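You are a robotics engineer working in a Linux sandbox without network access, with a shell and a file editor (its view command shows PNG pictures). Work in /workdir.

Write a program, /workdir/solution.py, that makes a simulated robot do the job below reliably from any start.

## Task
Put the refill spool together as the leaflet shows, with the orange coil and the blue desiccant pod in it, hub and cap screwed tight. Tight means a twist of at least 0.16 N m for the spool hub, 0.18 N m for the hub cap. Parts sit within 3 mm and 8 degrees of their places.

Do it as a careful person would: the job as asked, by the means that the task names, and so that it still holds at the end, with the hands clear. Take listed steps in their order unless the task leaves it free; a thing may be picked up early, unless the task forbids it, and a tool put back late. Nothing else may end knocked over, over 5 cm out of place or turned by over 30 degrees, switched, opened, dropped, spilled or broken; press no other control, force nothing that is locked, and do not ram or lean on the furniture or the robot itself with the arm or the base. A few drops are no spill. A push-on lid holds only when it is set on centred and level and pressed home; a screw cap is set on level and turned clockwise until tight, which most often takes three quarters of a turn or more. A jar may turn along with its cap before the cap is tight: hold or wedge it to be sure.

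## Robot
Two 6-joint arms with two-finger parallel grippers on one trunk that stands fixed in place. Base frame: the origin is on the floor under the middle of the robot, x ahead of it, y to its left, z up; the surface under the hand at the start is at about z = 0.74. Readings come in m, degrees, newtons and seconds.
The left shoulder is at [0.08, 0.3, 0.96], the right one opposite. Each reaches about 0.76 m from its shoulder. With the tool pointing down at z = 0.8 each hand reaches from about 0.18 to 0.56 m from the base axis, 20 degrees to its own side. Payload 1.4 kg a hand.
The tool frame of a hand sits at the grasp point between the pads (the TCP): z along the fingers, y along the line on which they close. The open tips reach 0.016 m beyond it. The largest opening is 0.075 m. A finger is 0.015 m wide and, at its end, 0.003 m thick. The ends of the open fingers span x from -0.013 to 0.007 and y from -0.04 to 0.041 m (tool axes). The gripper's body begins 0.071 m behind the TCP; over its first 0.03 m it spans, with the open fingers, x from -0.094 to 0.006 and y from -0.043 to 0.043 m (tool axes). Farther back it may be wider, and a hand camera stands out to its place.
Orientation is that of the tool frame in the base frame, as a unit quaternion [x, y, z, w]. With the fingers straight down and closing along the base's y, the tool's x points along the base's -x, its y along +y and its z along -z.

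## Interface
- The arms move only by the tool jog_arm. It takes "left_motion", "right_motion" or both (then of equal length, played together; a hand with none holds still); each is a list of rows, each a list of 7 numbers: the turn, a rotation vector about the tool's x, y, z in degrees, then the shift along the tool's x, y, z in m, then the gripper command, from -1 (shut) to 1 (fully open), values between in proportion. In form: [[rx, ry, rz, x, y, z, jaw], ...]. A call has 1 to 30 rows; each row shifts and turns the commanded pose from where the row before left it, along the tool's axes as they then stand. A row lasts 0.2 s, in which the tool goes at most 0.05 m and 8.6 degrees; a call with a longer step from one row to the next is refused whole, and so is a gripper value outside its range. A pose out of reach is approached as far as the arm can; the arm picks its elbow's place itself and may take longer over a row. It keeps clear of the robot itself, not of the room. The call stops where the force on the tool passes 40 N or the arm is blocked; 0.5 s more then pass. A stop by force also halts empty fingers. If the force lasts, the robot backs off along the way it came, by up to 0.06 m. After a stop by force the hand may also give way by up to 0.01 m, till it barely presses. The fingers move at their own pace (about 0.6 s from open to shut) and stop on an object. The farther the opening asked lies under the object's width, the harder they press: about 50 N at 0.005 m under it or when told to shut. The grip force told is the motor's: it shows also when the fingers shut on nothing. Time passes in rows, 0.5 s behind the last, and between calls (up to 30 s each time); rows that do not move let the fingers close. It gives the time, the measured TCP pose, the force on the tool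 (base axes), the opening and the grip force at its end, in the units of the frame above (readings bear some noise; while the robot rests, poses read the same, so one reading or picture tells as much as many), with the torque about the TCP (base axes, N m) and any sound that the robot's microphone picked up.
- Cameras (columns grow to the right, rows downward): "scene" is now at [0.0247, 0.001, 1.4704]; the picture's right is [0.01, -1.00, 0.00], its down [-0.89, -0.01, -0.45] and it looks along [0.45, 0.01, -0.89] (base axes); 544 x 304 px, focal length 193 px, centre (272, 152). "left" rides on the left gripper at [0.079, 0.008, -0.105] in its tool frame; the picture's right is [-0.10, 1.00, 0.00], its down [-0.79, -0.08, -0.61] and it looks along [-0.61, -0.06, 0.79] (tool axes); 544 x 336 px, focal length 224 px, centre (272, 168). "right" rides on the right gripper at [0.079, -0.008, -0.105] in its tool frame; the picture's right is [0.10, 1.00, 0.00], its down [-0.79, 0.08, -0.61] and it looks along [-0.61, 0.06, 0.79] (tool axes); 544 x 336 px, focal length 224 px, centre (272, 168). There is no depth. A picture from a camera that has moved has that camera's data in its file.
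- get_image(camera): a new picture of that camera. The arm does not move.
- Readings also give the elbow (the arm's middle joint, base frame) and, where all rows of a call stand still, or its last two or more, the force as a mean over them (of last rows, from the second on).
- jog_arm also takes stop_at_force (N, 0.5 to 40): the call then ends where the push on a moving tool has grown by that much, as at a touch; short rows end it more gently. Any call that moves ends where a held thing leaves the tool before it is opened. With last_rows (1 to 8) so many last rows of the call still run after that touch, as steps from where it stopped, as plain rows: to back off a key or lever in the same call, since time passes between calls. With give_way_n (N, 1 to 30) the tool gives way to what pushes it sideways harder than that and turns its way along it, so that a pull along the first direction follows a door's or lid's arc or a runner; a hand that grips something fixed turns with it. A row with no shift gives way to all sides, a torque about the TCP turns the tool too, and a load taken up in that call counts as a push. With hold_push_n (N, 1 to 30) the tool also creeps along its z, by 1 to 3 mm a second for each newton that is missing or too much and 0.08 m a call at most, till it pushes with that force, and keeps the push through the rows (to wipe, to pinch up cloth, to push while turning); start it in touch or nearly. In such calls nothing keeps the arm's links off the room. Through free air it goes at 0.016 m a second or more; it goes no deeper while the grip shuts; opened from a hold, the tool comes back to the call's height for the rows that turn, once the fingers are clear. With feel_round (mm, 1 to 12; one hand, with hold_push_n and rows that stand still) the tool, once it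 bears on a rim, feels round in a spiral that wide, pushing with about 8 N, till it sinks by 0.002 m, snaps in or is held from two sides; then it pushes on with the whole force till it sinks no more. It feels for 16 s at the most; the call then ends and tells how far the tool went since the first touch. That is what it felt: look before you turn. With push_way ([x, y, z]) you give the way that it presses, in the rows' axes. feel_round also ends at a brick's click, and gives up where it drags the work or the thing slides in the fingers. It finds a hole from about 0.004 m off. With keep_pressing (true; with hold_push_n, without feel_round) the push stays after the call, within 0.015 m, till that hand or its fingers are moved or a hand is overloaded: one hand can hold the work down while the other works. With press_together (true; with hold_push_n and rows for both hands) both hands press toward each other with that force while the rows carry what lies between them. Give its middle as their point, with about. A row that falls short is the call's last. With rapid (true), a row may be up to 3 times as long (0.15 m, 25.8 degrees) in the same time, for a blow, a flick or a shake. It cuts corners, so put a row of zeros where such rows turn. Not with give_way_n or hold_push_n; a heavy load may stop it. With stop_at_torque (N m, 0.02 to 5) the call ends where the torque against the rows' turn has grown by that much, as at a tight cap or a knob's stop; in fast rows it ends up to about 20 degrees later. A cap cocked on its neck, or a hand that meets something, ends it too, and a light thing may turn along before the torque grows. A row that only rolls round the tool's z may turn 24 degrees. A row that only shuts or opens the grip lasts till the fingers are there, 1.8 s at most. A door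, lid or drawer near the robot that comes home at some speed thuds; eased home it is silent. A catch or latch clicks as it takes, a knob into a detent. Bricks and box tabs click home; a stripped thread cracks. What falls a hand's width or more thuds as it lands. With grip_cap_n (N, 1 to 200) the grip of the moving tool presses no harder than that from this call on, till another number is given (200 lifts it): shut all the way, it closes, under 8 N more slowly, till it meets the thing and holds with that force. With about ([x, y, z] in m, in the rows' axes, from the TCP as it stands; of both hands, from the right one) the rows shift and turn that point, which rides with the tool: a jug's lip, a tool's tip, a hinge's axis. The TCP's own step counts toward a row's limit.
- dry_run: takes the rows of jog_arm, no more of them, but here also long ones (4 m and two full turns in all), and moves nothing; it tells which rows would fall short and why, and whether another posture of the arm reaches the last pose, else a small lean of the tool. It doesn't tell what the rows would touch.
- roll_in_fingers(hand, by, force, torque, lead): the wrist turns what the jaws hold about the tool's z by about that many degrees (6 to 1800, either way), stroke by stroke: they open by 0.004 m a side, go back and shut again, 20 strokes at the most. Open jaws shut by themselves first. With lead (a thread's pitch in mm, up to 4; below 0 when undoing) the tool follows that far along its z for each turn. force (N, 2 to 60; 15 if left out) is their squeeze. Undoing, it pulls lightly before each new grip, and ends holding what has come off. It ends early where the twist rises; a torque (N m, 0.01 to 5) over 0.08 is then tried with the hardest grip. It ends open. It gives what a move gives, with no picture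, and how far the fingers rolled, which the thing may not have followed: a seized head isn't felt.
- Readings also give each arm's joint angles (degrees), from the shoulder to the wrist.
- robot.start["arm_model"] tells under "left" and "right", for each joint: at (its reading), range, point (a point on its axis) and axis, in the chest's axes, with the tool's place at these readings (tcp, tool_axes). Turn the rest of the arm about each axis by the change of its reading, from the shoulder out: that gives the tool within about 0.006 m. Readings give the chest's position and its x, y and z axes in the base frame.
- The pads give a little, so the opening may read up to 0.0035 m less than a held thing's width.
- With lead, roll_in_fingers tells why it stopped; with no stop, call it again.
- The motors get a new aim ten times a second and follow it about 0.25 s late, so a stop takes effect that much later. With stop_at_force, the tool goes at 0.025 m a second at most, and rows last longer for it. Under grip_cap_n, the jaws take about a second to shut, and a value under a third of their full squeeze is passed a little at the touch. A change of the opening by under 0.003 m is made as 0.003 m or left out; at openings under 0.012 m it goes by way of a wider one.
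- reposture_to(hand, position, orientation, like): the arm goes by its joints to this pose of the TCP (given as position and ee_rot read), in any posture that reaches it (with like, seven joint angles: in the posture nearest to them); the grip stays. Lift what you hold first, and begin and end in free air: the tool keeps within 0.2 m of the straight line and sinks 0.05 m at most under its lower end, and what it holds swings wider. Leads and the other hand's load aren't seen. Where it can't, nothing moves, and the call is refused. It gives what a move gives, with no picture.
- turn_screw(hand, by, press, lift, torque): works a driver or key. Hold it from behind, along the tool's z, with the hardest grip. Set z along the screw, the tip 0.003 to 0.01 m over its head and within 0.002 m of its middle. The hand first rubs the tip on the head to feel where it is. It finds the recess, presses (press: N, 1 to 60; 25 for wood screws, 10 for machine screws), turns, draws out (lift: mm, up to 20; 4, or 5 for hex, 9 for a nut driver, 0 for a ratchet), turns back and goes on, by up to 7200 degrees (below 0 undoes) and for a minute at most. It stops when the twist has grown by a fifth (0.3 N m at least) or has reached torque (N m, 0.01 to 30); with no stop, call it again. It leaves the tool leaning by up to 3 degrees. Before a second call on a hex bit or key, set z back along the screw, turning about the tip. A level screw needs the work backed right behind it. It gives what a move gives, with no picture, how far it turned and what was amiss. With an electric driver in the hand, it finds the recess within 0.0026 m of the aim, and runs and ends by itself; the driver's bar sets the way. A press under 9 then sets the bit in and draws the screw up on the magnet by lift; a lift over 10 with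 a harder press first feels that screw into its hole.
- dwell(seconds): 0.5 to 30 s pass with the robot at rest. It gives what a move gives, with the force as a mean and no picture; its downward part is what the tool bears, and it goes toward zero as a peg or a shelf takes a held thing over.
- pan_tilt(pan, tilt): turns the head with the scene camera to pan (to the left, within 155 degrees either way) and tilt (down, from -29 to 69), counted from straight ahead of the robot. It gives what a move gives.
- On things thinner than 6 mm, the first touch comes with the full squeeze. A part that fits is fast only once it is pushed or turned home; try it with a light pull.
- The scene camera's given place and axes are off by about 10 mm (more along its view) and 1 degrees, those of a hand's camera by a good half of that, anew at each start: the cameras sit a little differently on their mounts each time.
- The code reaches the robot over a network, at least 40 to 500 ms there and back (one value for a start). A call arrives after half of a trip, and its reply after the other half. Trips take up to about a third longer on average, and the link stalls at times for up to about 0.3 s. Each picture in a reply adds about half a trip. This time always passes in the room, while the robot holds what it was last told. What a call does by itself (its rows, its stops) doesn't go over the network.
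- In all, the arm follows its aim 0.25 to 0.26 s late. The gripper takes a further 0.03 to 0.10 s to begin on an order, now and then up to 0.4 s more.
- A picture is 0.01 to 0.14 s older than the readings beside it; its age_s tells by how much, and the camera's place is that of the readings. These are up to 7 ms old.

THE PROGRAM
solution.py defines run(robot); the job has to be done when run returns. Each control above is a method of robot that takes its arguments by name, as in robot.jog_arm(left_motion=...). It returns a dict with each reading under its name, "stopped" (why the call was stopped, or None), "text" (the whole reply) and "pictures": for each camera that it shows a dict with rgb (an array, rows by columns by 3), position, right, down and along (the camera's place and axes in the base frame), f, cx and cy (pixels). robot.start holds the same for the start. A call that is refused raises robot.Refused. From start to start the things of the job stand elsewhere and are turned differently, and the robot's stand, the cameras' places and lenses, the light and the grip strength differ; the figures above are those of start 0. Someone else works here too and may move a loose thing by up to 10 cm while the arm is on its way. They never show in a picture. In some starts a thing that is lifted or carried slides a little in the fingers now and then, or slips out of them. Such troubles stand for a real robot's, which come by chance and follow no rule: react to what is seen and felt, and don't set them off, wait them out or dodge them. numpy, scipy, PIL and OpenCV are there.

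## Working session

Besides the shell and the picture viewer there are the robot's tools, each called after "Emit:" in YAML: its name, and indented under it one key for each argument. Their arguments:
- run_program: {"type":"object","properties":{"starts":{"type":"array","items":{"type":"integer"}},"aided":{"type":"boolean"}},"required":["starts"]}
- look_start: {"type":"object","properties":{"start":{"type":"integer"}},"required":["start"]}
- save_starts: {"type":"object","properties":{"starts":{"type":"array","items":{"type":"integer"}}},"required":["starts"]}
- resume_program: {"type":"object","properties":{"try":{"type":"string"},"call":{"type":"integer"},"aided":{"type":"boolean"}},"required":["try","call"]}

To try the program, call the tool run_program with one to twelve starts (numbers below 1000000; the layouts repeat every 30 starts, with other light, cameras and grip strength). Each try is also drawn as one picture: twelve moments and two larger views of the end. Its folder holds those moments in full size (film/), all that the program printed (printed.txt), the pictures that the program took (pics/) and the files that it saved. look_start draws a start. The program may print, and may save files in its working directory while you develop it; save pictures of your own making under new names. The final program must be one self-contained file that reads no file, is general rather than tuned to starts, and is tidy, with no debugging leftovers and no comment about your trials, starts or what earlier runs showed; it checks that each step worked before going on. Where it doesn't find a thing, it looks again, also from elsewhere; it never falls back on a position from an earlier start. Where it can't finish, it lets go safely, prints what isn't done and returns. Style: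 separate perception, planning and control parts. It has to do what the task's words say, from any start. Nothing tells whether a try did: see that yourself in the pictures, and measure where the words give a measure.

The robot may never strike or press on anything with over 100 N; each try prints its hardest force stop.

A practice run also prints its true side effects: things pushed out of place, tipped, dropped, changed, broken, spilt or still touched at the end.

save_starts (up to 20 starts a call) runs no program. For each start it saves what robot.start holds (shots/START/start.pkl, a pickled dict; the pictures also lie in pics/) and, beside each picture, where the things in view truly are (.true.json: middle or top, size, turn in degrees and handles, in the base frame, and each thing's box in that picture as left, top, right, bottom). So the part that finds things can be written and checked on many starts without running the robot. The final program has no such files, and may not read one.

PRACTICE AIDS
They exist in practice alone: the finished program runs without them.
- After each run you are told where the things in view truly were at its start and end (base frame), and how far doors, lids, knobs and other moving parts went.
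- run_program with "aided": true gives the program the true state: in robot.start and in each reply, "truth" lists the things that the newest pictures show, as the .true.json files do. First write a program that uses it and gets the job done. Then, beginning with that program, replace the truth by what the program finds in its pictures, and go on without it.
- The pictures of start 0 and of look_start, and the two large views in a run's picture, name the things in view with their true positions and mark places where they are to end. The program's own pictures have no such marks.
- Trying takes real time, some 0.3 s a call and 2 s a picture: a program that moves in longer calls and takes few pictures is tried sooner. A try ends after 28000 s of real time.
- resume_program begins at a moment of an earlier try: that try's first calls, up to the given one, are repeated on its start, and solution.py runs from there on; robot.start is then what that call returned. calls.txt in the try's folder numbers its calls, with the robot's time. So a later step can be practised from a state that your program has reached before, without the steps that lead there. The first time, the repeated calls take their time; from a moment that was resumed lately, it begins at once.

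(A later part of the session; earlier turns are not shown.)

```bash
cd /workdir; sed -n 1,300p src/c_see.py
```

```text
# ======================================================================================
# Perception
# ======================================================================================

# A part is a stack of cylinders (radius, bottom, top) with a bore, about the z of its own
# frame. The steps are the outline as it shows, with rounded edges; height is the full one.
# Colours are counted against the table's.
Shape = namedtuple("Shape", "steps bore height colour")
WHITE, GREY, BLACK, BLUE = (1.0, 1.0, 1.0), (0.62, 0.66, 0.70), (0.27, 0.27, 0.28), (0.22, 0.36, 0.7)
SHAPES = {
    "base": Shape(((0.0660, 0.0008, 0.0021), (0.0195, 0.0021, 0.0078), (0.0153, 0.0078, 0.0165)), 0, 0.017, BLACK),
    "coil": Shape(((0.0568, 0.0008, 0.0331),), 0.0217, 0.034, (1.1, 0.52, 0.24)),
    "hub": Shape(((0.0203, 0.0006, 0.0430), (0.0197, 0.0430, 0.0534)), 0.0165, 0.054, GREY),
    "pod": Shape(((0.0140, 0.0008, 0.0491),), 0, 0.050, BLUE),
    "flange": Shape(((0.0657, 0.0008, 0.0031), (0.0255, 0.0031, 0.0118)), 0.0208, 0.012, BLACK),
    "cap": Shape(((0.0250, 0.0008, 0.0204),), 0, 0.021, (1.1, 0.9, 0.25)),
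}
ROLLERS = ("hub", "pod")

# The edge of a finger as the hand's camera sees it: tool x, thickness, tool z.
FINGER_EDGE = np.array([(-44.3, 2.0, -27.5), (-17.7, 0.2, 1.6), (-5.2, 0.1, 15.5), (4.8, 0.3, 15.9),
                        (5.5, 2.8, 16.0), (5.6, 7.4, -10.5), (5.9, 23.4, -49.9)]) / 1000
FINGER_ROOT = np.array([(6, 28, -68), (6, 0, -68), (-70, 0, -60)]) / 1000
GRIPPER_FRONT = np.array([(6, -60, -54), (6, 60, -54), (6, 60, -75), (6, -60, -75)]) / 1000

# How many pixels an outline is sought on either side, round by round.
NEAR, FAR = (10, 6, 3, 2, 2), (16, 10, 6, 3, 2, 2)

# What one picture tells about a part: its pose, the share of its outline that was found
# there, and the residuals slope @ offset + miss for small offsets from that pose.
Sighting = namedtuple("Sighting", "name view pose support count slope miss")


def radius_of(name):
    return SHAPES[name].steps[0][0]


def extent_of(name):
    """The radius of the patch of table that a part may cover, standing or lying."""
    return np.hypot(radius_of(name), SHAPES[name].height / 2) if name in ROLLERS else radius_of(name)


def middle_of(name, pose):
    return pose[..., :3, 3] + pose[..., :3, 2] * SHAPES[name].height / 2


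def standing(place, z=TABLE):
    return frame(position=(place[0], place[1], z))


def lying(name, place, yaw):
    """A part on its side with its top towards yaw; its own x points up."""
    axis = np.array([np.cos(yaw), np.sin(yaw), 0])
    middle = np.array([place[0], place[1], TABLE + radius_of(name)])
    return frame(np.column_stack([UP, np.cross(axis, UP), axis]), middle - axis * SHAPES[name].height / 2)


def reversed_part(name, pose):
    """The same part turned end for end."""
    return pose @ frame(about(0, np.pi), (0, 0, SHAPES[name].height))


def tilt_of(pose):
    return np.arccos(np.clip(pose[2, 2], -1, 1))


def nudged(pose, offset):
    """A part's pose after a shift along its x, y, z and a tilt about its x, y."""
    return pose @ small_frame(np.append(offset, 0))


def offset_between(pose, other):
    local = inverse(pose) @ other
    return np.append(local[:3, 3], (-local[1, 2], local[0, 2]))


def given_pose(picture):
    axes = np.column_stack([picture["right"], picture["down"], picture["along"]])
    return frame(Rotation.from_matrix(axes).as_matrix(), picture["position"])


def filled(mask):
    """A mask with each of its patches filled out to its convex hull."""
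    hulls = np.zeros(mask.shape, np.uint8)
    for contour in cv2.findContours(mask.astype(np.uint8), cv2.RETR_EXTERNAL, cv2.CHAIN_APPROX_SIMPLE)[0]:
        cv2.fillConvexPoly(hulls, cv2.convexHull(contour), 1)
    return hulls > 0


class View:
    """A picture with its camera's pose, balanced so that the table is white."""

    def __init__(self, picture, pose, covered=()):
        rgb = np.asarray(picture["rgb"], np.float32)
        self.pose, self.focal = pose, picture["f"]
        self.centre = np.array([picture["cx"], picture["cy"]]) - 0.5
        self.size = np.array(rgb.shape[1::-1])
        hidden = np.zeros(rgb.shape[:2], np.uint8)
        for points in covered:
            cv2.fillConvexPoly(hidden, cv2.convexHull(self.pixels(points).round().astype(np.int32)), 1)
        self.clear = 1 - cv2.dilate(hidden, np.ones((7, 7), np.uint8))
        self.rgb = rgb / self._table_colour(rgb)
        red, _, blue = np.moveaxis(cv2.GaussianBlur(self.rgb, (0, 0), 1.0), -1, 0)
        self.blueness = (blue - red) / (blue + red + 0.1)

    def _table_colour(self, rgb):
        grid = np.mgrid[0:self.size[0]:4, 0:self.size[1]:4].reshape(2, -1).T
        rays = self.rays(grid) @ self.pose[:3, :3].T
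        spots = self.pose[:3, 3] + rays * (TABLE - self.pose[2, 3]) / np.minimum(rays[:, 2:], -1e-3)
        colours = rgb[grid[:, 1], grid[:, 0]]
        usable = (np.ptp(colours, axis=1) < 0.4 * colours.max(axis=1)) & self.shows(grid)
        near = usable & (abs(spots[:, 0] - 0.52) < 0.2) & (abs(spots[:, 1]) < 0.55)
        colours = colours[near if near.sum() > 300 else usable]
        brightness = colours.sum(axis=1)
        return np.median(colours[brightness >= np.percentile(brightness, 40)], axis=0)

    def pixels(self, points):
        """Where points given in the camera's frame show."""
        return self.focal * points[..., :2] / np.maximum(points[..., 2:], 1e-3) + self.centre

    def project(self, points):
        return self.pixels(carry(inverse(self.pose), points))

    def rays(self, pixels):
        return np.column_stack([(pixels - self.centre) / self.focal, np.ones(len(pixels))])

    def shows(self, pixels, border=3):
        inside = ((pixels >= border) & (pixels < self.size - border)).all(axis=-1)
        index = np.clip(pixels.round(), 0, self.size - 1).astype(int)
        return inside & (self.clear[index[..., 1], index[..., 0]] > 0)

    @cached_property
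    def layers(self):
        """What edges are sought in: the colours, their blueness and the pod without its windows."""
        return np.dstack([self.rgb, 2 * self.blueness, self.tones["pod"].astype(np.float32)])

    @cached_property
    def tones(self):
        """For the table and for each part, the pixels that have its colour."""
        red, green, blue = np.moveaxis(cv2.GaussianBlur(self.rgb, (0, 0), 0.8), -1, 0)
        blueness = self.blueness
        black = (np.maximum(red, blue) < 0.45) & (abs(blueness) < 0.15)
        pod = filled(ndimage.binary_closing((blueness > 0.15) & (blue > green), iterations=2))
        return {"base": black, "flange": black, "pod": pod,
                "coil": (green < 0.62 * red) & (blue < 0.45 * red) & (red > 0.35),
                "cap": (green > 0.65 * red) & (green < 1.05 * red) & (blue < 0.58 * green) & (red > 0.35),
                "hub": (blueness > 0.025) & (blue > 0.25) & ~ndimage.binary_dilation(pod, iterations=4),
                "table": (blueness < 0.025) & (blueness > -0.07) & (green > 0.5)}


def sample(image, pixels):
    pixels = pixels.astype(np.float32)
    return cv2.remap(image, pixels[..., 0], pixels[..., 1], cv2.INTER_LINEAR, borderMode=cv2.BORDER_REPLICATE)


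def find_edges(layers, pixels, normals, channels, reach):
    """Along each normal, where its own mix of layers drops most, and by how much.

    Colour is blurred more than brightness, so within a short reach any sharp change counts.
    """
    steps = np.arange(-reach - 3, reach + 3.01, 0.5)
    lines = pixels[:, None] + steps[:, None] * normals[:, None]
    across = normals[:, None, ::-1] * [-1, 1]
    profiles = sum(sample(layers, lines + k * across) for k in (-1, 0, 1)) / 3
    change = ndimage.gaussian_filter1d(profiles, 1.4 if reach <= 2 else 2.4, axis=1, order=1)
    if reach <= 2:
        drop = np.linalg.norm(change * ((channels != 0) & (np.arange(channels.shape[1]) < 4))[:, None], axis=2)
    else:
        drop = -np.einsum("nsc,nc->ns", change, channels)
    peaks = (drop >= np.roll(drop, 1, axis=1)) & (drop >= np.roll(drop, -1, axis=1)) & (abs(steps) <= reach)
    score = np.where(peaks, drop * np.exp(-0.5 * (steps / reach) ** 2), -np.inf)
    rows, best = np.arange(len(pixels)), np.clip(score.argmax(axis=1), 5, len(steps) - 6)
    before, at, after = (drop[rows, best + k] for k in (-1, 0, 1))
    offsets = steps[best] + 0.25 * (before - after) / np.minimum(before - 2 * at + after, -1e-9)
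    contrast = ((profiles[rows, best - 5] - profiles[rows, best + 5]) * channels).sum(axis=1)
    return np.where(peaks[rows, best], offsets, 0), contrast * peaks[rows, best]


def jacobian(function, x, step=1e-5):
    value = function(x)
    return value, np.column_stack([(function(x + step * e) - value) / step for e in np.eye(len(x))])


def robust_fit(residuals, x, spread, scale, rounds=3):
    """Gauss-Newton for pixel residuals with outliers, drawn to zero by the spread of x."""
    for _ in range(rounds):
        miss, slope = jacobian(residuals, x)
        weights = 1 / (scale ** 2 + miss ** 2)
        normal = slope.T @ (slope * weights[:, None]) + np.diag(spread ** -2.0)
        x = x - np.linalg.solve(normal, slope.T @ (weights * miss) + x / spread ** 2)
    return x


def finger_points(profile, gap, side):
    return (profile + [0, gap / 2, 0]) * [1, side, 1]


def fit_mount(pictures, gap, nominal):
    """Where a hand's camera truly sits in the tool frame, from the fingers' outline."""
    view = View(pictures[0], frame())
    darkness = -np.percentile([np.max(p["rgb"], axis=2) for p in pictures], 70, axis=0).astype(np.float32)
    image = np.dstack([darkness / -np.percentile(darkness, 30)] * 3)
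    shares = np.concatenate([i + (np.arange(n) + 0.5) / n for i, n in enumerate((10, 5, 3, 1, 8, 10))])
    edge, onward = (np.column_stack([np.interp(s, np.arange(7), c) for c in FINGER_EDGE.T])
                    for s in (shares, shares + 0.01))
    points, ahead = (np.vstack([finger_points(e, gap, side) for side in (-1, 1)]) for e in (edge, onward))

    def shown(x, which=points):
        return view.pixels(carry(inverse(nominal @ small_frame(x)), which))

    x, spread = np.zeros(6), np.array([0.006] * 3 + [0.6 * DEG] * 3)
    for reach in (30, 20, 12, 8, 4, 2.5, 2, 2):
        pixels = shown(x)
        normals = unit(shown(x, ahead) - pixels)[:, ::-1] * [1, -1] * np.repeat([-1, 1], len(edge))[:, None]
        offsets, contrast = find_edges(image, pixels, normals, np.full((len(points), 3), 1 / 3), reach)
        found, good = pixels + offsets[:, None] * normals, contrast > 0.15
        x = robust_fit(lambda y: ((shown(y) - found) * normals).sum(axis=1)[good], x, spread, 0.2 * reach)
    if np.mean(good & (abs(offsets) < 0.7)) < 0.7:
        raise Trouble("the fingers do not show in their camera")
    return nominal @ small_frame(x)


def ring(radius, z):
    """Points on a circle about the z axis, and their tangents."""
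    turns = about(2, np.linspace(0, 2 * np.pi, int(1500 * radius) + 30, endpoint=False))
    return turns @ (radius, 0, z), turns[:, :, 1]


def outline(shape, eye):
    """Points on a part's rims and flanks, with their tangents, in the part's own frame."""
    rims = [(radius, z) for radius, *ends in shape.steps for z in ends]
    if shape.bore > shape.height:
        rims += [(shape.bore, shape.steps[0][1]), (shape.bore, shape.steps[-1][2])]
    points, tangents = (list(lines) for lines in zip(*(ring(*rim) for rim in rims)))
    for radius, bottom, top in shape.steps:
        heights = np.arange(bottom + 0.002, top - 0.001, 0.002 / max(np.hypot(*unit(eye)[:2]), 0.2))
        for sign in (-1, 1):
            angle = np.arctan2(eye[1], eye[0]) + sign * np.arccos(min(1, radius / np.hypot(*eye[:2])))
            points.append(about(2, angle) @ (radius, 0, 0) + np.outer(heights, UP))
            tangents.append(np.tile(UP, (len(heights), 1)))
    return np.vstack(points), np.vstack(tangents)


def depths(shape, eye, rays):
    """How far rays from the eye go before they meet a part, all in the part's own frame."""
    a, b, c = (rays[:, :2] ** 2).sum(axis=1) + 1e-12, rays[:, :2] @ eye[:2], eye[:2] @ eye[:2]
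    walls = [(*step, -1) for step in shape.steps] + [(shape.bore, shape.steps[0][1], shape.steps[-1][2], 1)]
    nearest = np.full(len(rays), np.inf)
    for radius, bottom, top, side in walls:
        square = b * b - a * (c - radius ** 2)
        depth = (side * np.sqrt(np.maximum(square, 0)) - b) / a
        z = eye[2] + depth * rays[:, 2]
        nearest = np.where((square > 0) & (depth > 0) & (z >= bottom) & (z <= top), np.minimum(nearest, depth), nearest)
    for radius, *ends in shape.steps:
        for z in ends:
            depth = (z - eye[2]) / np.where(rays[:, 2] == 0, 1e-9, rays[:, 2])
            square = (a * depth + 2 * b) * depth + c
            hit = (depth > 0) & (square <= radius ** 2) & (square >= shape.bore ** 2)
            nearest = np.where(hit, np.minimum(nearest, depth), nearest)
    return nearest


def seen_depths(view, name, pose, pixels):
    camera = inverse(pose) @ view.pose
    return depths(SHAPES[name], camera[:3, 3], view.rays(pixels) @ camera[:3, :3].T)


def contrast_channel(colour, behind):
    """The mix of a view's layers that drops by one from a colour to what lies behind it."""
    if {colour, behind} == {GREY, WHITE}:
        return np.array([-0.35, -0.35, -0.35, 8.0, 0]) * (1 if colour == GREY else -1)
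    step = np.subtract(colour, behind)
    mix = step if {BLACK, BLUE} & {colour, behind} else step - step.mean()
    return np.append(mix / max(mix @ step, 1e-9), (0, 0.5 * ((colour == BLUE) - (behind == BLUE))))


def mouth(shape, eye):
    """The rim of a part's bore at the end that faces the eye, with tangents; none if it is seen edge on."""
    z = shape.steps[-1][2] if eye[2] > 0 else shape.steps[0][1]
    points, tangents = ring(shape.bore, z)
    shown = np.full(len(points), not -0.5 < (eye[2] - np.clip(eye[2], 0, shape.height)) / np.hypot(*eye[:2]) < 0.5)
    return points[shown], np.sign(eye[2]) * tangents[shown]


def silhouette(view, name, pose, others):
    """A part's visible edges: own points, pixels, outward normals and colour channels.

    These are its outline and, for the hub, which is hard to tell from the table, its dark mouth.
    """
    local, shape = inverse(view.pose) @ pose, SHAPES[name]
    eye = inverse(local)[:3, 3]
    lines = [outline(shape, eye)] + [mouth(shape, eye)] * (name == "hub")
    points, tangents = (np.vstack(part) for part in zip(*lines))
    dark = np.arange(len(points)) >= len(lines[0][0])
    spots = carry(local, points)
    pixels = view.pixels(spots)
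    normals = unit(view.pixels(carry(local, points + 1e-4 * tangents)) - pixels + 1e-9)[:, ::-1] * [1, -1]
    ahead, astern = (np.isfinite(seen_depths(view, name, pose, pixels + k * normals)) for k in (0.15, -0.15))
    normals[ahead & ~dark] *= -1
    keep = ((ahead != astern) | dark) & (spots[:, 2] > 0.03) & view.shows(pixels)
```

```bash
cd /workdir; sed -n 301,600p src/c_see.py
```

```text
    points, spots, pixels, normals, dark = (values[keep] for values in (points, spots, pixels, normals, dark))
    outside, inside = (np.array([np.full(len(points), 9.0)] + [seen_depths(view, *other, pixels + k * normals)
                                                               for other in others.items()]) for k in (1.5, -1.5))
    behind = [WHITE] + [SHAPES[other].colour for other in others] + [BLACK]
    channels = np.array([contrast_channel(shape.colour, b) for b in behind])[np.where(dark, -1, outside.argmin(axis=0))]
    keep = (np.minimum(inside, outside).min(axis=0) > spots[:, 2] - 0.003) & channels.any(axis=1)
    return points[keep], pixels[keep], normals[keep], channels[keep]


def trace(view, name, guess, spread, others, reaches=NEAR):
    """Fit a part's outline to a picture, starting from a guess that may be off by spread."""
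    others = {other: pose for other, pose in others.items() if other != name}
    x, eye = np.zeros(5), inverse(view.pose)
    for reach in reaches:
        points, pixels, normals, channels = silhouette(view, name, nudged(guess, x), others)
        if len(points) < 12:
            return None
        offsets, contrast = find_edges(view.layers, pixels, normals, channels, reach)
        found, good = pixels + offsets[:, None] * normals, contrast > 0.25
        if good.sum() < 10:
            return None

        def residuals(pose):
            return ((view.pixels(carry(eye @ pose, points)) - found) * normals).sum(axis=1)[good]

        x = robust_fit(lambda y: residuals(nudged(guess, y)), x, np.asarray(spread), 0.3 * reach, 2)
    pose = nudged(guess, x)
    miss, slope = jacobian(lambda y: residuals(nudged(pose, y)), np.zeros(5))
    table = np.linalg.qr(np.column_stack([slope, miss]) / np.hypot(0.7, 1.5 * miss)[:, None], mode="r")
    count = int((abs(miss) < 1).sum())
    return Sighting(name, view, pose, count / len(points), count, table[:5, :5], table[:5, 5])


def softened(sighting, shift, tilt):
    """The same sighting, trusted only as far as its camera's pose is known."""
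    lever = (inverse(sighting.pose) @ sighting.view.pose)[:3, 3]
    wobble = np.zeros((5, 6))
    wobble[:3, :3] = shift * np.eye(3)
    wobble[:3, 3:] = tilt * np.cross(np.eye(3), lever)
    wobble[3:, 3:5] = tilt * np.eye(2)
    noise = sighting.slope @ wobble
    whitener = np.linalg.inv(np.linalg.cholesky(np.eye(5) + noise @ noise.T))
    return sighting._replace(slope=whitener @ sighting.slope, miss=whitener @ sighting.miss)


def misfit(sighting, pose):
    return sighting.slope @ offset_between(sighting.pose, pose) + sighting.miss


class Chart:
    """A map of the table top from the head camera: where parts may be, and what else stands there."""

    CELL, DEPTH = 0.004, 0.74
    X, Y = np.mgrid[0.1:0.95:CELL, -0.68:0.68:CELL]

    def __init__(self, view, poses):
        light = cv2.GaussianBlur(view.rgb.mean(axis=2), (0, 0), 1.0)
        plain = view.tones["table"] & (np.hypot(*np.gradient(light)) < 0.022)
        plain = ndimage.binary_opening(self.flatten(view, plain, TABLE)[0] > 0.5, self.disc(0.02))
        among_parts = abs(self.X - np.median([pose[0, 3] for pose in poses.values()])) < 0.03
        bare = ndimage.binary_propagation(plain & among_parts & (abs(self.Y) < 0.5), mask=plain)
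        if not bare.any():
            raise Trouble("the table does not show")
        top = self.hull(bare)
        pixels = view.project(np.dstack([self.X, self.Y, np.full(self.X.shape, TABLE)])).reshape(-1, 2)
        parts = np.any([np.isfinite(seen_depths(view, *item, pixels)) for item in poses.items()], axis=0)
        parts = ndimage.binary_dilation(parts.reshape(self.X.shape), self.disc(0.025))
        labels, _ = ndimage.label(ndimage.binary_opening(top & ~bare & ~parts, self.disc(0.03)))
        things = np.zeros(top.shape, bool)
        for label in np.unique(labels[(self.X > 0.8) & (labels > 0)]):
            things |= self.hull(labels == label)
        self.field = (ndimage.binary_dilation(top, self.disc(0.04)) & ~ndimage.binary_erosion(things, self.disc(0.02))
                      & (self.X < self.DEPTH))
        self.room = self.CELL * ndimage.distance_transform_edt(np.pad(top & ~things, 1))[1:-1, 1:-1]
        self.clearance = self.CELL * (ndimage.distance_transform_edt(~things) - ndimage.distance_transform_edt(things))

    @classmethod
    def disc(cls, radius):
        reach = int(radius / cls.CELL)
        return np.hypot(*np.mgrid[-reach:reach + 1, -reach:reach + 1]) * cls.CELL <= radius

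    @classmethod
    def around(cls, place, radius):
        return np.hypot(cls.X - place[0], cls.Y - place[1]) < radius

    @staticmethod
    def hull(layer):
        cells = np.argwhere(layer)[:, ::-1].astype(np.int32)
        return cv2.fillConvexPoly(np.zeros(layer.shape, np.uint8), cv2.convexHull(cells), 1) > 0

    @classmethod
    def flatten(cls, view, image, z):
        """A picture laid on a level plane, and where the camera sees that plane."""
        pixels = view.project(np.dstack([cls.X, cls.Y, np.full(cls.X.shape, z)])).clip(-10, 5000)
        shown = view.shows(pixels, 1).astype(np.float32)
        return sample(image.astype(np.float32), pixels) * shown, shown

    @classmethod
    def at(cls, layer, points):
        index = ((np.asarray(points)[..., :2] - (cls.X[0, 0], cls.Y[0, 0])) / cls.CELL).round().astype(int)
        index = np.clip(index, 0, np.array(cls.X.shape) - 1)
        return layer[index[..., 0], index[..., 1]]


def blobs(view, name, field, level=TABLE, count=2):
    """The likeliest places of a part on the table, by its colour and size."""
    shape, radius = SHAPES[name], max(radius_of(name), 0.018)
    z = level + min(shape.height / 2, 0.022) * (shape.colour != BLACK)
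    (tone, shown), (table, _) = (Chart.flatten(view, view.tones[key], z) for key in (name, "table"))

    def share(layer, inner, outer):
        kernel = Chart.disc(outer).astype(np.float32)
        kernel -= np.pad(Chart.disc(inner), int(outer / Chart.CELL) - int(inner / Chart.CELL))
        sums = [cv2.filter2D(a, -1, kernel / kernel.sum(), borderType=cv2.BORDER_CONSTANT) for a in (layer, shown)]
        return sums[0] / np.maximum(sums[1], 0.3)

    wide, ring = radius > 0.05, (radius + 0.008, radius + 0.022)
    score = share(tone, 0.026 * wide, radius) - 0.6 * share(tone, *ring) - 0.4 * (1 - share(table, *ring))
    if wide:
        score -= 0.4 * abs(share(tone, 0, 0.013) - (shape.bore == 0))
    score *= field
    places = []
    while len(places) < count and score.max() > 0.35:
        best = np.unravel_index(score.argmax(), score.shape)
        place, value = np.array([Chart.X[best], Chart.Y[best]]), float(score[best])
        score[Chart.around(place, radius + 0.015)] = 0
        if name == "pod":
            seed, near = ((tone > 0.5) & Chart.around(place, distance) for distance in (0.01, 0.07))
            patch = ndimage.binary_propagation(seed, mask=near)
            place = np.array([Chart.X[patch].mean(), Chart.Y[patch].mean()]) if patch.any() else place
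        places.append((place, value))
    return places


def survey(view, names, field):
    """Rough places of parts in a wide view; no two of them get the same spot."""
    options = sorted(((score, name, place) for name in names for place, score in blobs(view, name, field)),
                     key=lambda option: -option[0])
    places = {}
    for score, name, place in options:
        taken = any(np.linalg.norm(place - spot) < max(radius_of(name), radius_of(other), 0.025)
                    for other, spot in places.items())
        if score > 0.45 and name not in places and not taken:
            places[name] = place
    return places


def spread_on_table(pose, slack=0.015, depth=0.002, tilt=0.5 * DEG):
    """How far the pose of a part that rests on the table may be off."""
    if abs(pose[2, 2]) > 0.7:
        return np.array([slack, slack, depth, tilt, tilt])
    return np.array([depth, slack, slack, 20 * DEG, tilt])


def search(view, name, field, others, depth=0.002, tilt=0.5 * DEG, level=TABLE):
    """Find a part anywhere on a level in a picture, standing, tipped or on its side."""
    best = None
    for place, score in blobs(view, name, field, level):
        guesses = [standing(place, level)]
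        if name in ROLLERS:
            guesses += [raised(lying(name, place, yaw), level - TABLE) for yaw in np.arange(0, 180, 30) * DEG]
        if tilt > 5 * DEG:
            guesses += [guesses[0] @ frame(about(2, yaw) @ about(0, 2 * tilt)) for yaw in np.arange(0, 360, 60) * DEG]
        for guess in guesses:
            reach = np.clip(0.012 * view.focal / np.linalg.norm(guess[:3, 3] - view.pose[:3, 3]), 3, 16)
            sighting = trace(view, name, guess, spread_on_table(guess, 0.015, depth, tilt), others,
                             (reach, reach, 0.3 * reach + 2, 3, 2, 2))
            if sighting and sighting.support > 0.5:
                merit = score + sighting.support
                if best is None or merit > best[0]:
                    best = merit, sighting


def is_clear(sighting, support=0.7, count=25):
    return sighting is not None and sighting.support >= support and sighting.count >= count


def lowest_point(name, pose):
    return middle_of(name, pose)[2] - (SHAPES[name].height / 2 * abs(pose[2, 2]) + radius_of(name) * np.sin(tilt_of(pose)))


def is_propped(name, pose):
    """Whether a part rests on something else than the bare table."""
    return abs(np.sin(2 * tilt_of(pose))) > 0.1 or lowest_point(name, pose) > TABLE + 0.006


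def search_all(view, name, field, others):
    """Find a loose part on the table, or else propped up on other parts."""
    flat = search(view, name, field, others)
    if is_clear(flat, 0.85):
        return flat
    crowded = np.any([Chart.around(middle_of(other, pose), extent_of(name) + extent_of(other))
                      for other, pose in others.items() if other != name], axis=0)
    propped = [search(view, name, field & crowded, others, 0.012, 10 * DEG, TABLE + height) for height in (0.012, 0.04)]
    propped = [sighting for sighting in propped if is_clear(sighting, 0.1 + flat.support if flat else 0.7)
               and -0.006 < lowest_point(name, sighting.pose) - TABLE < 0.075]
    return max(propped, key=lambda sighting: sighting.support, default=flat)


def overlap(view, name, pose, others):
    """How well the patch of a part's colour covers what would show of it at a pose, from 0 to 1."""
    pixels = view.project(middle_of(name, pose)[None]).round() + np.mgrid[-70:71, -70:71].reshape(2, -1).T
    pixels = pixels[view.shows(pixels)]
    hidden = np.min([seen_depths(view, *other, pixels) for other in others.items()], axis=0)
    expected = seen_depths(view, name, pose, pixels) < hidden
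    seen = view.tones[name][pixels[:, 1].astype(int), pixels[:, 0].astype(int)]
    return (expected & seen).sum() / max((expected | seen).sum(), 50)


def flank_profile(view, image, name, pose, heights):
    """The mean of a picture along the rings of a part's flank at these heights."""
    eye = (inverse(pose) @ view.pose)[:3, 3]
    turns = about(2, np.arctan2(eye[1], eye[0]) + np.linspace(-50, 50, 21) * DEG)
    points = (turns @ (0.98 * radius_of(name), 0, 0))[:, None] + np.outer(heights, UP)
    pixels = view.project(carry(pose, points.reshape(-1, 3))).reshape(len(turns), -1, 2)
    shown = view.shows(pixels).all(axis=1)
    return sample(image, pixels)[shown].mean(axis=0) if shown.sum() > 5 else None


def top_mark(view, name, pose):
    """How plainly the top of a pose looks like the part's top, or None if it is out of view.

    The hub's neck has thread lines, and the pod's windows keep farther from its top.
    """
    if name == "pod":
        profile = flank_profile(view, view.blueness, name, pose, SHAPES[name].height - np.arange(0.008, 0.012, 0.0005))
        return None if profile is None else np.exp(20 * profile.mean())
    light = np.log(view.rgb.mean(axis=2) + 0.05)
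    profile = flank_profile(view, light, name, pose, SHAPES[name].height - np.arange(0.002, 0.014, 0.00025))
    return None if profile is None else (profile - ndimage.gaussian_filter1d(profile, 4, mode="nearest"))[5:-3].std()


def calibrate(models, shots, places):
    """Fit the arms' errors and the parts' places to sightings: (side, joints, mount, sighting)."""
    sides, names = list(models), list(places)
    shots = [(*shot[:3], softened(shot[3], 0.0005, 0.15 * DEG)) for shot in shots]
    spread = np.concatenate([ArmModel.SPREAD] * len(sides) + [np.full(2 * len(names), 0.03)])
    middle = np.concatenate([np.zeros(18 * len(sides))] + [places[name] for name in names])

    def unpack(x):
        errors, spots = np.split(middle + x * spread, [18 * len(sides)])
        return ({side: ArmModel(models[side].kinematics, e) for side, e in zip(sides, errors.reshape(-1, 18))},
                dict(zip(names, spots.reshape(-1, 2))))

    def residuals(x):
        fitted, spots = unpack(x)
        return np.concatenate([
            misfit(s, s.view.pose @ inverse(fitted[side].forward(q) @ mount) @ standing(spots[s.name]))
            for side, q, mount, s in shots])

    x = np.concatenate([models[side].errors for side in sides] + [places[name] for name in names])
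    x = (x - middle) / spread
    for tolerance in (30, 10, 4, 3):
        miss, slope = jacobian(residuals, x, 1e-4)
        weights = np.repeat(1 / (1 + (miss.reshape(-1, 5) ** 2).sum(axis=1) / tolerance ** 2), 5)
        x -= np.linalg.solve(slope.T @ (slope * weights[:, None]) + np.eye(len(x)), slope.T @ (weights * miss) + x)
    return (*unpack(x), np.linalg.norm(residuals(x).reshape(-1, 5), axis=1))


def hand_view(picture, tool, mount, gap):
    """The view of a hand's camera, with the gripper masked out."""
    profile = np.vstack([FINGER_EDGE, FINGER_ROOT])
    covered = [finger_points(profile, gap, side) for side in (-1, 1)] + [GRIPPER_FRONT]
    return View(picture, tool @ mount, [carry(inverse(mount), points) for points in covered])
```

```bash
cd /workdir; cat src/d_plan.py
```

```text
# ======================================================================================
# Planning
# ======================================================================================

# How a part is taken: how far the finger tips reach below its top, how far from its axis,
# the width between the pads, the opening beforehand and the squeeze in newtons.
Grip = namedtuple("Grip", "depth offset width opening force")
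GRIPS = {
    "base": Grip(0.007, 0, 0.0305, 0.054, 40),
    "coil": Grip(0.016, 0.0385, 0.038, 0.056, 40),
    "hub": Grip(0.015, 0, 0.040, 0.062, 60),
    "pod": Grip(0.009, 0, 0.028, 0.048, 12),
    "flange": Grip(0.0065, 0, 0.051, 0.069, 30),
    "cap": Grip(0.013, 0, 0.049, 0.070, 60),
}
TIP, PAD = 0.0157, 0.006
CAMERA = np.array([0.079, 0, -0.105])
TOP_LEANS = np.array([5, 10, 15, 20, 25, 30, 35, 40]) * DEG
SIDE_LEANS = np.array([-50, -45, 50, 55]) * DEG
FLAT_LEANS = np.array([-50, -55, -60, -70, -80, 100, 110, 120, 130, -130]) * DEG
SPINS = frame(about(2, np.arange(0, 360, 10) * DEG))
SCREW_LEANS = np.array([10, 15, 20]) * DEG

Transfer = namedtuple("Transfer", "cost side hold pick place target")


def hand_points(gap):
    """Points on the fingers and on the rest of the hand, in the tool frame."""
    finger = np.array([(5, 2, 16), (-5, 2, 16), (6, 6, 3), (-17, 3, 2), (6, 8, -10), (-12, 8, -12), (-31, 3, -13),
                       (6, 15, -30), (-20, 12, -30), (-45, 4, -28), (6, 24, -50), (-30, 22, -50), (-65, 8, -50)]) / 1000
    body = np.mgrid[-0.094:0.006:5j, -0.05:0.05:5j, -0.071:-0.071:1j].reshape(3, -1).T
    camera = np.mgrid[0.057:0.101:2j, -0.028:0.028:3j, -0.127:-0.085:2j].reshape(3, -1).T
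    wrist = np.mgrid[-0.094:0.0:2j, -0.04:0.04:2j, -0.2:-0.1:2j].reshape(3, -1).T
    return np.vstack([finger_points(finger, gap, side) for side in (-1, 1)]), np.vstack([body, camera, wrist])


def part_points(name):
    rim = about(2, np.arange(12) * 30 * DEG) @ (radius_of(name), 0, 0)
    return np.vstack([rim, rim + SHAPES[name].steps[0][2] * UP])


def distance_to(points, name, pose):
    local = carry(inverse(pose), points)
    out = np.hypot(local[..., 0], local[..., 1])
    return np.min([np.hypot(np.maximum(out - radius, 0), np.maximum(abs(local[..., 2] - (low + high) / 2)
                                                                    - (high - low) / 2, 0))
                   for radius, low, high in SHAPES[name].steps], axis=0)


def hold_for(name, lean, side=1):
    """A part's pose in the tool frame when the hand leans this much against its axis."""
    grip, height = GRIPS[name], SHAPES[name].height
    level, reach = (height - grip.depth, TIP) if abs(lean) < 44 * DEG else (0.66 * height, PAD)
    return frame(position=(0, 0, reach)) @ inverse(frame(tool_axes(0, lean), (0, side * grip.offset, level)))


def backed_off(tool, height=0.035, back=0.05):
    """The pose from which the hand's camera looks at what the hand is about to take."""
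    return shifted(tool, height * UP - back * tool[..., :3, 2])


class Planner:
    """Chooses arms, grips, spots and ways, from the chart and the parts' poses."""

    def __init__(self, models, chart, poses):
        self.models, self.chart, self.poses = models, chart, poses

    def room(self, points, skip=()):
        """How far sets of points keep from the parts and from the tall things on the table."""
        room = Chart.at(self.chart.clearance, points) + 0.25 * np.minimum(points[..., 2] - TABLE, 0.25) - 0.008
        for name, pose in self.poses.items():
            if name not in skip:
                room = np.minimum(room, distance_to(points, name, pose))
        return room.min(axis=-1)

    def hand_room(self, tools, gap, skip=()):
        """The hand's clearance; its fingers may come near the table and the skipped parts."""
        fingers, rest = (carry(tools, points) for points in hand_points(gap))
        return np.min([self.room(fingers, skip) - 0.002, fingers[..., 2].min(axis=-1) - TABLE + 0.008,
                       self.room(rest, skip) - 0.005, rest[..., 2].min(axis=-1) - TABLE - 0.008], axis=0)

    def strain(self, side, tools, gap, skip=()):
        """How awkward it is to work at these tool poses; infinite where it can't be done."""
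        model = self.models[side]
        margin = np.min([model.margin(t) for t in (tools, raised(tools, 0.08), backed_off(tools))], axis=0)
        cost = np.full(margin.shape, np.inf)
        within = margin > 1.5 * DEG
        if within.any():
            room, q = self.hand_room(tools[within], gap, skip), model.backward(tools[within])
            cost[within] = (np.where(room > 0, 3 * np.maximum(0, 1 - room / 0.01), np.inf)
                            + 3 * np.maximum(0, 1 - margin[within] / (12 * DEG)) + 0.3 * abs(q[:, 5]) + 0.5 * abs(q[:, 4]))
        return cost

    def tool_for(self, side, name, hold, poses, skip=()):
        """For each of a part's poses, the least strain and the tool pose that has it."""
        tools = poses[:, None] @ SPINS @ inverse(hold)
        level = (abs(tools[..., 2, 1]) < 0.1) | (abs(poses[:, None, 2, 2]) > 0.7)
        level &= tools[..., 2, 2] < -0.4
        cost = np.full(level.shape, np.inf)
        cost[level] = self.strain(side, tools[level], GRIPS[name].opening, (name, *skip))
        best = cost.argmin(axis=1)
        return cost.min(axis=1), tools[np.arange(len(poses)), best]

    def transfer(self, name, start, targets, penalties=0, sides=SIDES, skip=(), top_leans=TOP_LEANS):
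        """The easiest way for one hand to take a part and set it at one of the targets."""
        upright = [pose[2, 2] > 0.7 for pose in (start, targets[0])]
        leans = (FLAT_LEANS, SIDE_LEANS, top_leans)[sum(upright)]
        best = None
        for side, lean, wall in product(sides, leans, (1, -1) if GRIPS[name].offset else (1,)):
            hold = hold_for(name, lean, wall)
            (taking,), (pick,) = self.tool_for(side, name, hold, start[None])
            taking += 4 * abs(lean - 17 * DEG) * all(upright)
            if np.isfinite(taking) and (best is None or taking < best.cost):
                setting, places = self.tool_for(side, name, hold, targets, skip)
                costs = taking + setting + penalties
                index = costs.argmin()
                if np.isfinite(costs[index]) and (best is None or costs[index] < best.cost):
                    best = Transfer(costs[index], side, hold, pick, places[index], targets[index])
        return best

    def ease_of_taking(self, name, poses, leans, sides):
        walls = (1, -1) if GRIPS[name].offset else (1,)
        return np.min([self.tool_for(side, name, hold_for(name, lean, wall), poses)[0] + 2 * (abs(lean) > 26 * DEG)
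                       for side, lean, wall in product(sides, leans, walls)], axis=0)

    def approach(self, name, near, sides, leans):
        """A move on the table that brings a part closer to standing ready for one of these arms."""
        start = self.poses[name]
        places, spare = self.spots(name)
        if not len(places):
            return None
        crowding = 2 * np.maximum(0, 1 - spare / 0.04) + 2 * np.linalg.norm(places - near, axis=1)
        targets = np.array([standing(place) for place in places])
        ease = self.ease_of_taking(name, targets, leans[1::2], sides)
        plan = self.transfer(name, start, targets, crowding + ease)
        if name not in ROLLERS or tilt_of(start) < 45 * DEG or (plan and plan.cost < 6):
            return plan
        best = np.argsort(crowding + np.minimum(ease, 9))[:20]
        targets = np.array([lying(name, places[i], yaw) for i in best for yaw in np.arange(0, 360, 30) * DEG])
        ease = self.ease_of_taking(name, targets, SIDE_LEANS, SIDES)
        turned = self.transfer(name, start, targets, np.repeat(crowding[best], 12) + 2 * ease + 2)
        return min((p for p in (plan, turned) if p), key=lambda p: p.cost, default=None)

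    def resting_place(self, side, name, hold, near):
        """The easiest pose on the table for a held part, and the tool pose for it."""
        places, spare = self.spots(name, 0.012)
        costs = 2 * np.maximum(0, 1 - spare / 0.04) + 5 * np.linalg.norm(places - near, axis=1)
        targets = [(cost, standing(place)) for cost, place in zip(costs, places)]
        if name in ROLLERS:
            targets += [(costs[i] + 3, lying(name, places[i], yaw))
                        for i in np.argsort(costs)[:20] for yaw in np.arange(0, 360, 30) * DEG]
        if targets:
            strains, tools = self.tool_for(side, name, hold, np.array([target for _, target in targets]))
            best = (strains + [cost for cost, _ in targets]).argmin()
            if np.isfinite(strains[best]):
                return targets[best][1], tools[best]
        raise Trouble(f"there is no place to put the {name} down")

    def stroke(self, side, name, pose, hold, skip):
        """The longest clockwise turn that a hand can give a part: its first pose and its angle."""
        model = self.models[side]
        tools = pose @ SPINS @ inverse(hold)
        rolls = model.backward(tools)[:, 5]
        tools, rolls = tools[np.argsort(-rolls)], -np.sort(-rolls)
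        free = (abs(rolls) < 100 * DEG) & (model.margin(tools) > 3 * DEG) & (model.margin(raised(tools, 0.04)) > 0)
        free &= self.hand_room(tools, GRIPS[name].opening, (name, *skip)) > 0.005
        runs, count = ndimage.label(free)
        if not count:
            return tools[0], 0.0
        longest = runs == np.bincount(runs)[1:].argmax() + 1
        return tools[longest][0], (longest.sum() - 1) * 10 * DEG

    def screwing_strain(self, side, place):
        """How awkward it is for an arm to turn the hub and the cap at a place."""
        pose, hold = standing(place, TABLE + 0.01), hold_for("hub", SCREW_LEANS[1])
        first, angle = self.stroke(side, "hub", pose, hold, SHAPES)
        if angle < 90 * DEG:
            return np.inf
        return 2 * (190 * DEG - angle) + 3 * max(0, 1 - self.models[side].margin(first) / (15 * DEG))

    def building_spots(self):
        """Places to build the spool on and their costs; the first is where the base lies."""
        places, spare = self.spots("base", 0.012)
        near = abs(places[:, 1]) < 0.25
        places, spare = np.vstack([self.poses["base"][:2, 3], places[near]]), np.append(0.03, spare[near])
        strains = np.sort([[self.screwing_strain(side, place) for side in SIDES] for place in places])
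        costs = strains[:, 0] + 0.5 * np.minimum(strains[:, 1], 5) + 2 * np.maximum(0, 1 - spare / 0.03)
        return np.array([standing(place) for place in places]), costs

    def spots(self, name, gap=0.03):
        """Places on the table that have room for a part, and how much they have to spare."""
        places = np.mgrid[0.28:0.62:0.03, -0.48:0.49:0.04].reshape(2, -1).T
        spare = Chart.at(self.chart.room, places) - 0.01
        for other, pose in self.poses.items():
            if other != name:
                spare = np.minimum(spare, np.linalg.norm(places - middle_of(other, pose)[:2], axis=1) - extent_of(other))
        spare -= extent_of(name) + gap
        return places[spare > 0], spare[spare > 0]

    def way(self, side, start, goal, gap, held=None):
        """Poses from start to goal over everything on the table; held is (name, hold)."""
        model = self.models[side]
        points = np.vstack(hand_points(gap) + ((carry(held[1], part_points(held[0])),) if held else ()))

        def lifted(pose, height):
            return raised(pose, max(0, TABLE + height - carry(pose, points)[:, 2].min()))

        def leg(a, b):
            first, last = model.backward(a), model.backward(b)
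            shares = np.linspace(0, 1, int(max(np.abs(last - first).max() / (6 * DEG), apart(a, b)[0] / 0.03)) + 2)[1:]
            swung = model.forward(first + np.outer(shares, last - first))
            straight = frame(swung[:, :3, :3], a[:3, 3] + np.outer(shares, b[:3, 3] - a[:3, 3]))
            return list(np.where((model.margin(straight) > 0)[:, None, None], straight, swung))

        ways = []
        for height, pull in [(0.03, 0), (0.06, 0)] * bool(held) + [(0.085, 0), (0.085, 0.06), (0.085, 0.12)]:
            up, over = lifted(start, height), lifted(goal, height)
            stops = [up, over] if not pull else [up] + [self._pulled(model, p, pull) for p in (up, over)] + [over]
            poses = [lifted(pose, height) for a, b in zip(stops, stops[1:]) for pose in leg(a, b)]
            room = self.room(carry(np.array(poses), points))
            wanted = min(room[0], room[-1], 0.02) if height > 0.08 else 0.024
            ways.append((min(room.min() - wanted, 0) - 0.01 * pull, leg(start, up) + poses + leg(over, goal)))
            if ways[-1][0] > -0.004:
                return ways[-1][1]
        return max(ways[-3:], key=lambda way: way[0])[1]

    @staticmethod
    def _pulled(model, pose, distance):
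        pulled = shifted(pose, (-distance, 0, 0.5 * distance))
        return pulled if model.margin(pulled) > 0 else pose

    def viewpoints(self, side, point, distances, yaws=np.arange(-100, 101, 20), leans=(-10, 0, 10, 20, 30, 40)):
        """Reachable, clear tool poses whose camera has a point well in view."""
        model = self.models[side]
        yaws, leans, distances = np.array(list(product(yaws, leans, distances))).T
        axes = tool_axes(model.heading(point) + yaws * DEG, leans * DEG)
        tools = frame(axes, point - distances[:, None] * axes[:, :, 2])
        tools = tools[model.margin(tools) > 4 * DEG]
        return tools[self.hand_room(tools, 0.075) > 0.012] if len(tools) else tools

    def close_view(self, point, distance, slant, across):
        """The arm and tool pose that best show a point, at a slant from above and square to a direction."""
        options = []
        for side in SIDES:
            tools = self.viewpoints(side, point, (distance, 1.25 * distance))
            if len(tools):
                q, sights = self.models[side].backward(tools), carry(tools, CAMERA[None])[:, 0] - point
                costs = (3 * abs(unit(sights) @ across) + 2 * abs(np.arccos(unit(sights)[:, 2]) - slant)
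                         + 8 * np.linalg.norm(sights, axis=1) + abs(q) @ (0.3, 0, 0, 0, 0.3, 0.2))
                options.append((costs.min(), side, tools[costs.argmin()]))
        if not options:
            raise OutOfReach("no hand gets near enough to look")
        return min(options, key=lambda option: option[0])[1:]

    def beside(self, side, tool):
        """A pose next to a tool pose, from which the camera sees past a wide part in the hand."""
        tools = shifted(tool, np.outer((0.12, -0.12), tool[:3, 1]) + 0.01 * UP)
        merits = np.minimum(self.models[side].margin(tools), 5 * DEG) + np.minimum(self.hand_room(tools, 0.13), 0.03)
        return tools[(merits + 0.01 * SIGN[side] * tools[:, 1, 3]).argmax()]

    def calibration_views(self, side, names, count=9):
        """Views of the wide parts that differ most in the arm's joints."""
        tools = np.vstack([self.viewpoints(side, middle_of(name, self.poses[name]), (0.14, 0.2, 0.28))
                           for name in names])
        tools = tools[(tools[:, 2, 3] > TABLE + 0.115) & (tools[:, 0, 3] > 0.25)]
        tools = tools[(self.hand_room(tools, 0.075) > 0.045) & (tools[:, 1, 3] * SIGN[side] > -0.12)]
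        if not len(tools):
            return []
        joints = self.models[side].backward(tools) * [1.5, 1.5, 1.5, 1, 1, 0.7]
        distance, chosen = np.linalg.norm(joints - joints.mean(axis=0), axis=1), []
        for _ in range(count):
            chosen.append(distance.argmax())
            gaps = np.linalg.norm(joints - joints[chosen[-1]], axis=1)
            distance = gaps if len(chosen) == 1 else np.minimum(distance, gaps)
        return [tools[i] for i in sorted(set(chosen), key=lambda i: joints[i, 5] * SIGN[side])]


def parked(side):
    return frame(tool_axes(SIGN[side] * 45 * DEG, 0), (0.25, SIGN[side] * 0.52, 0.96))
```

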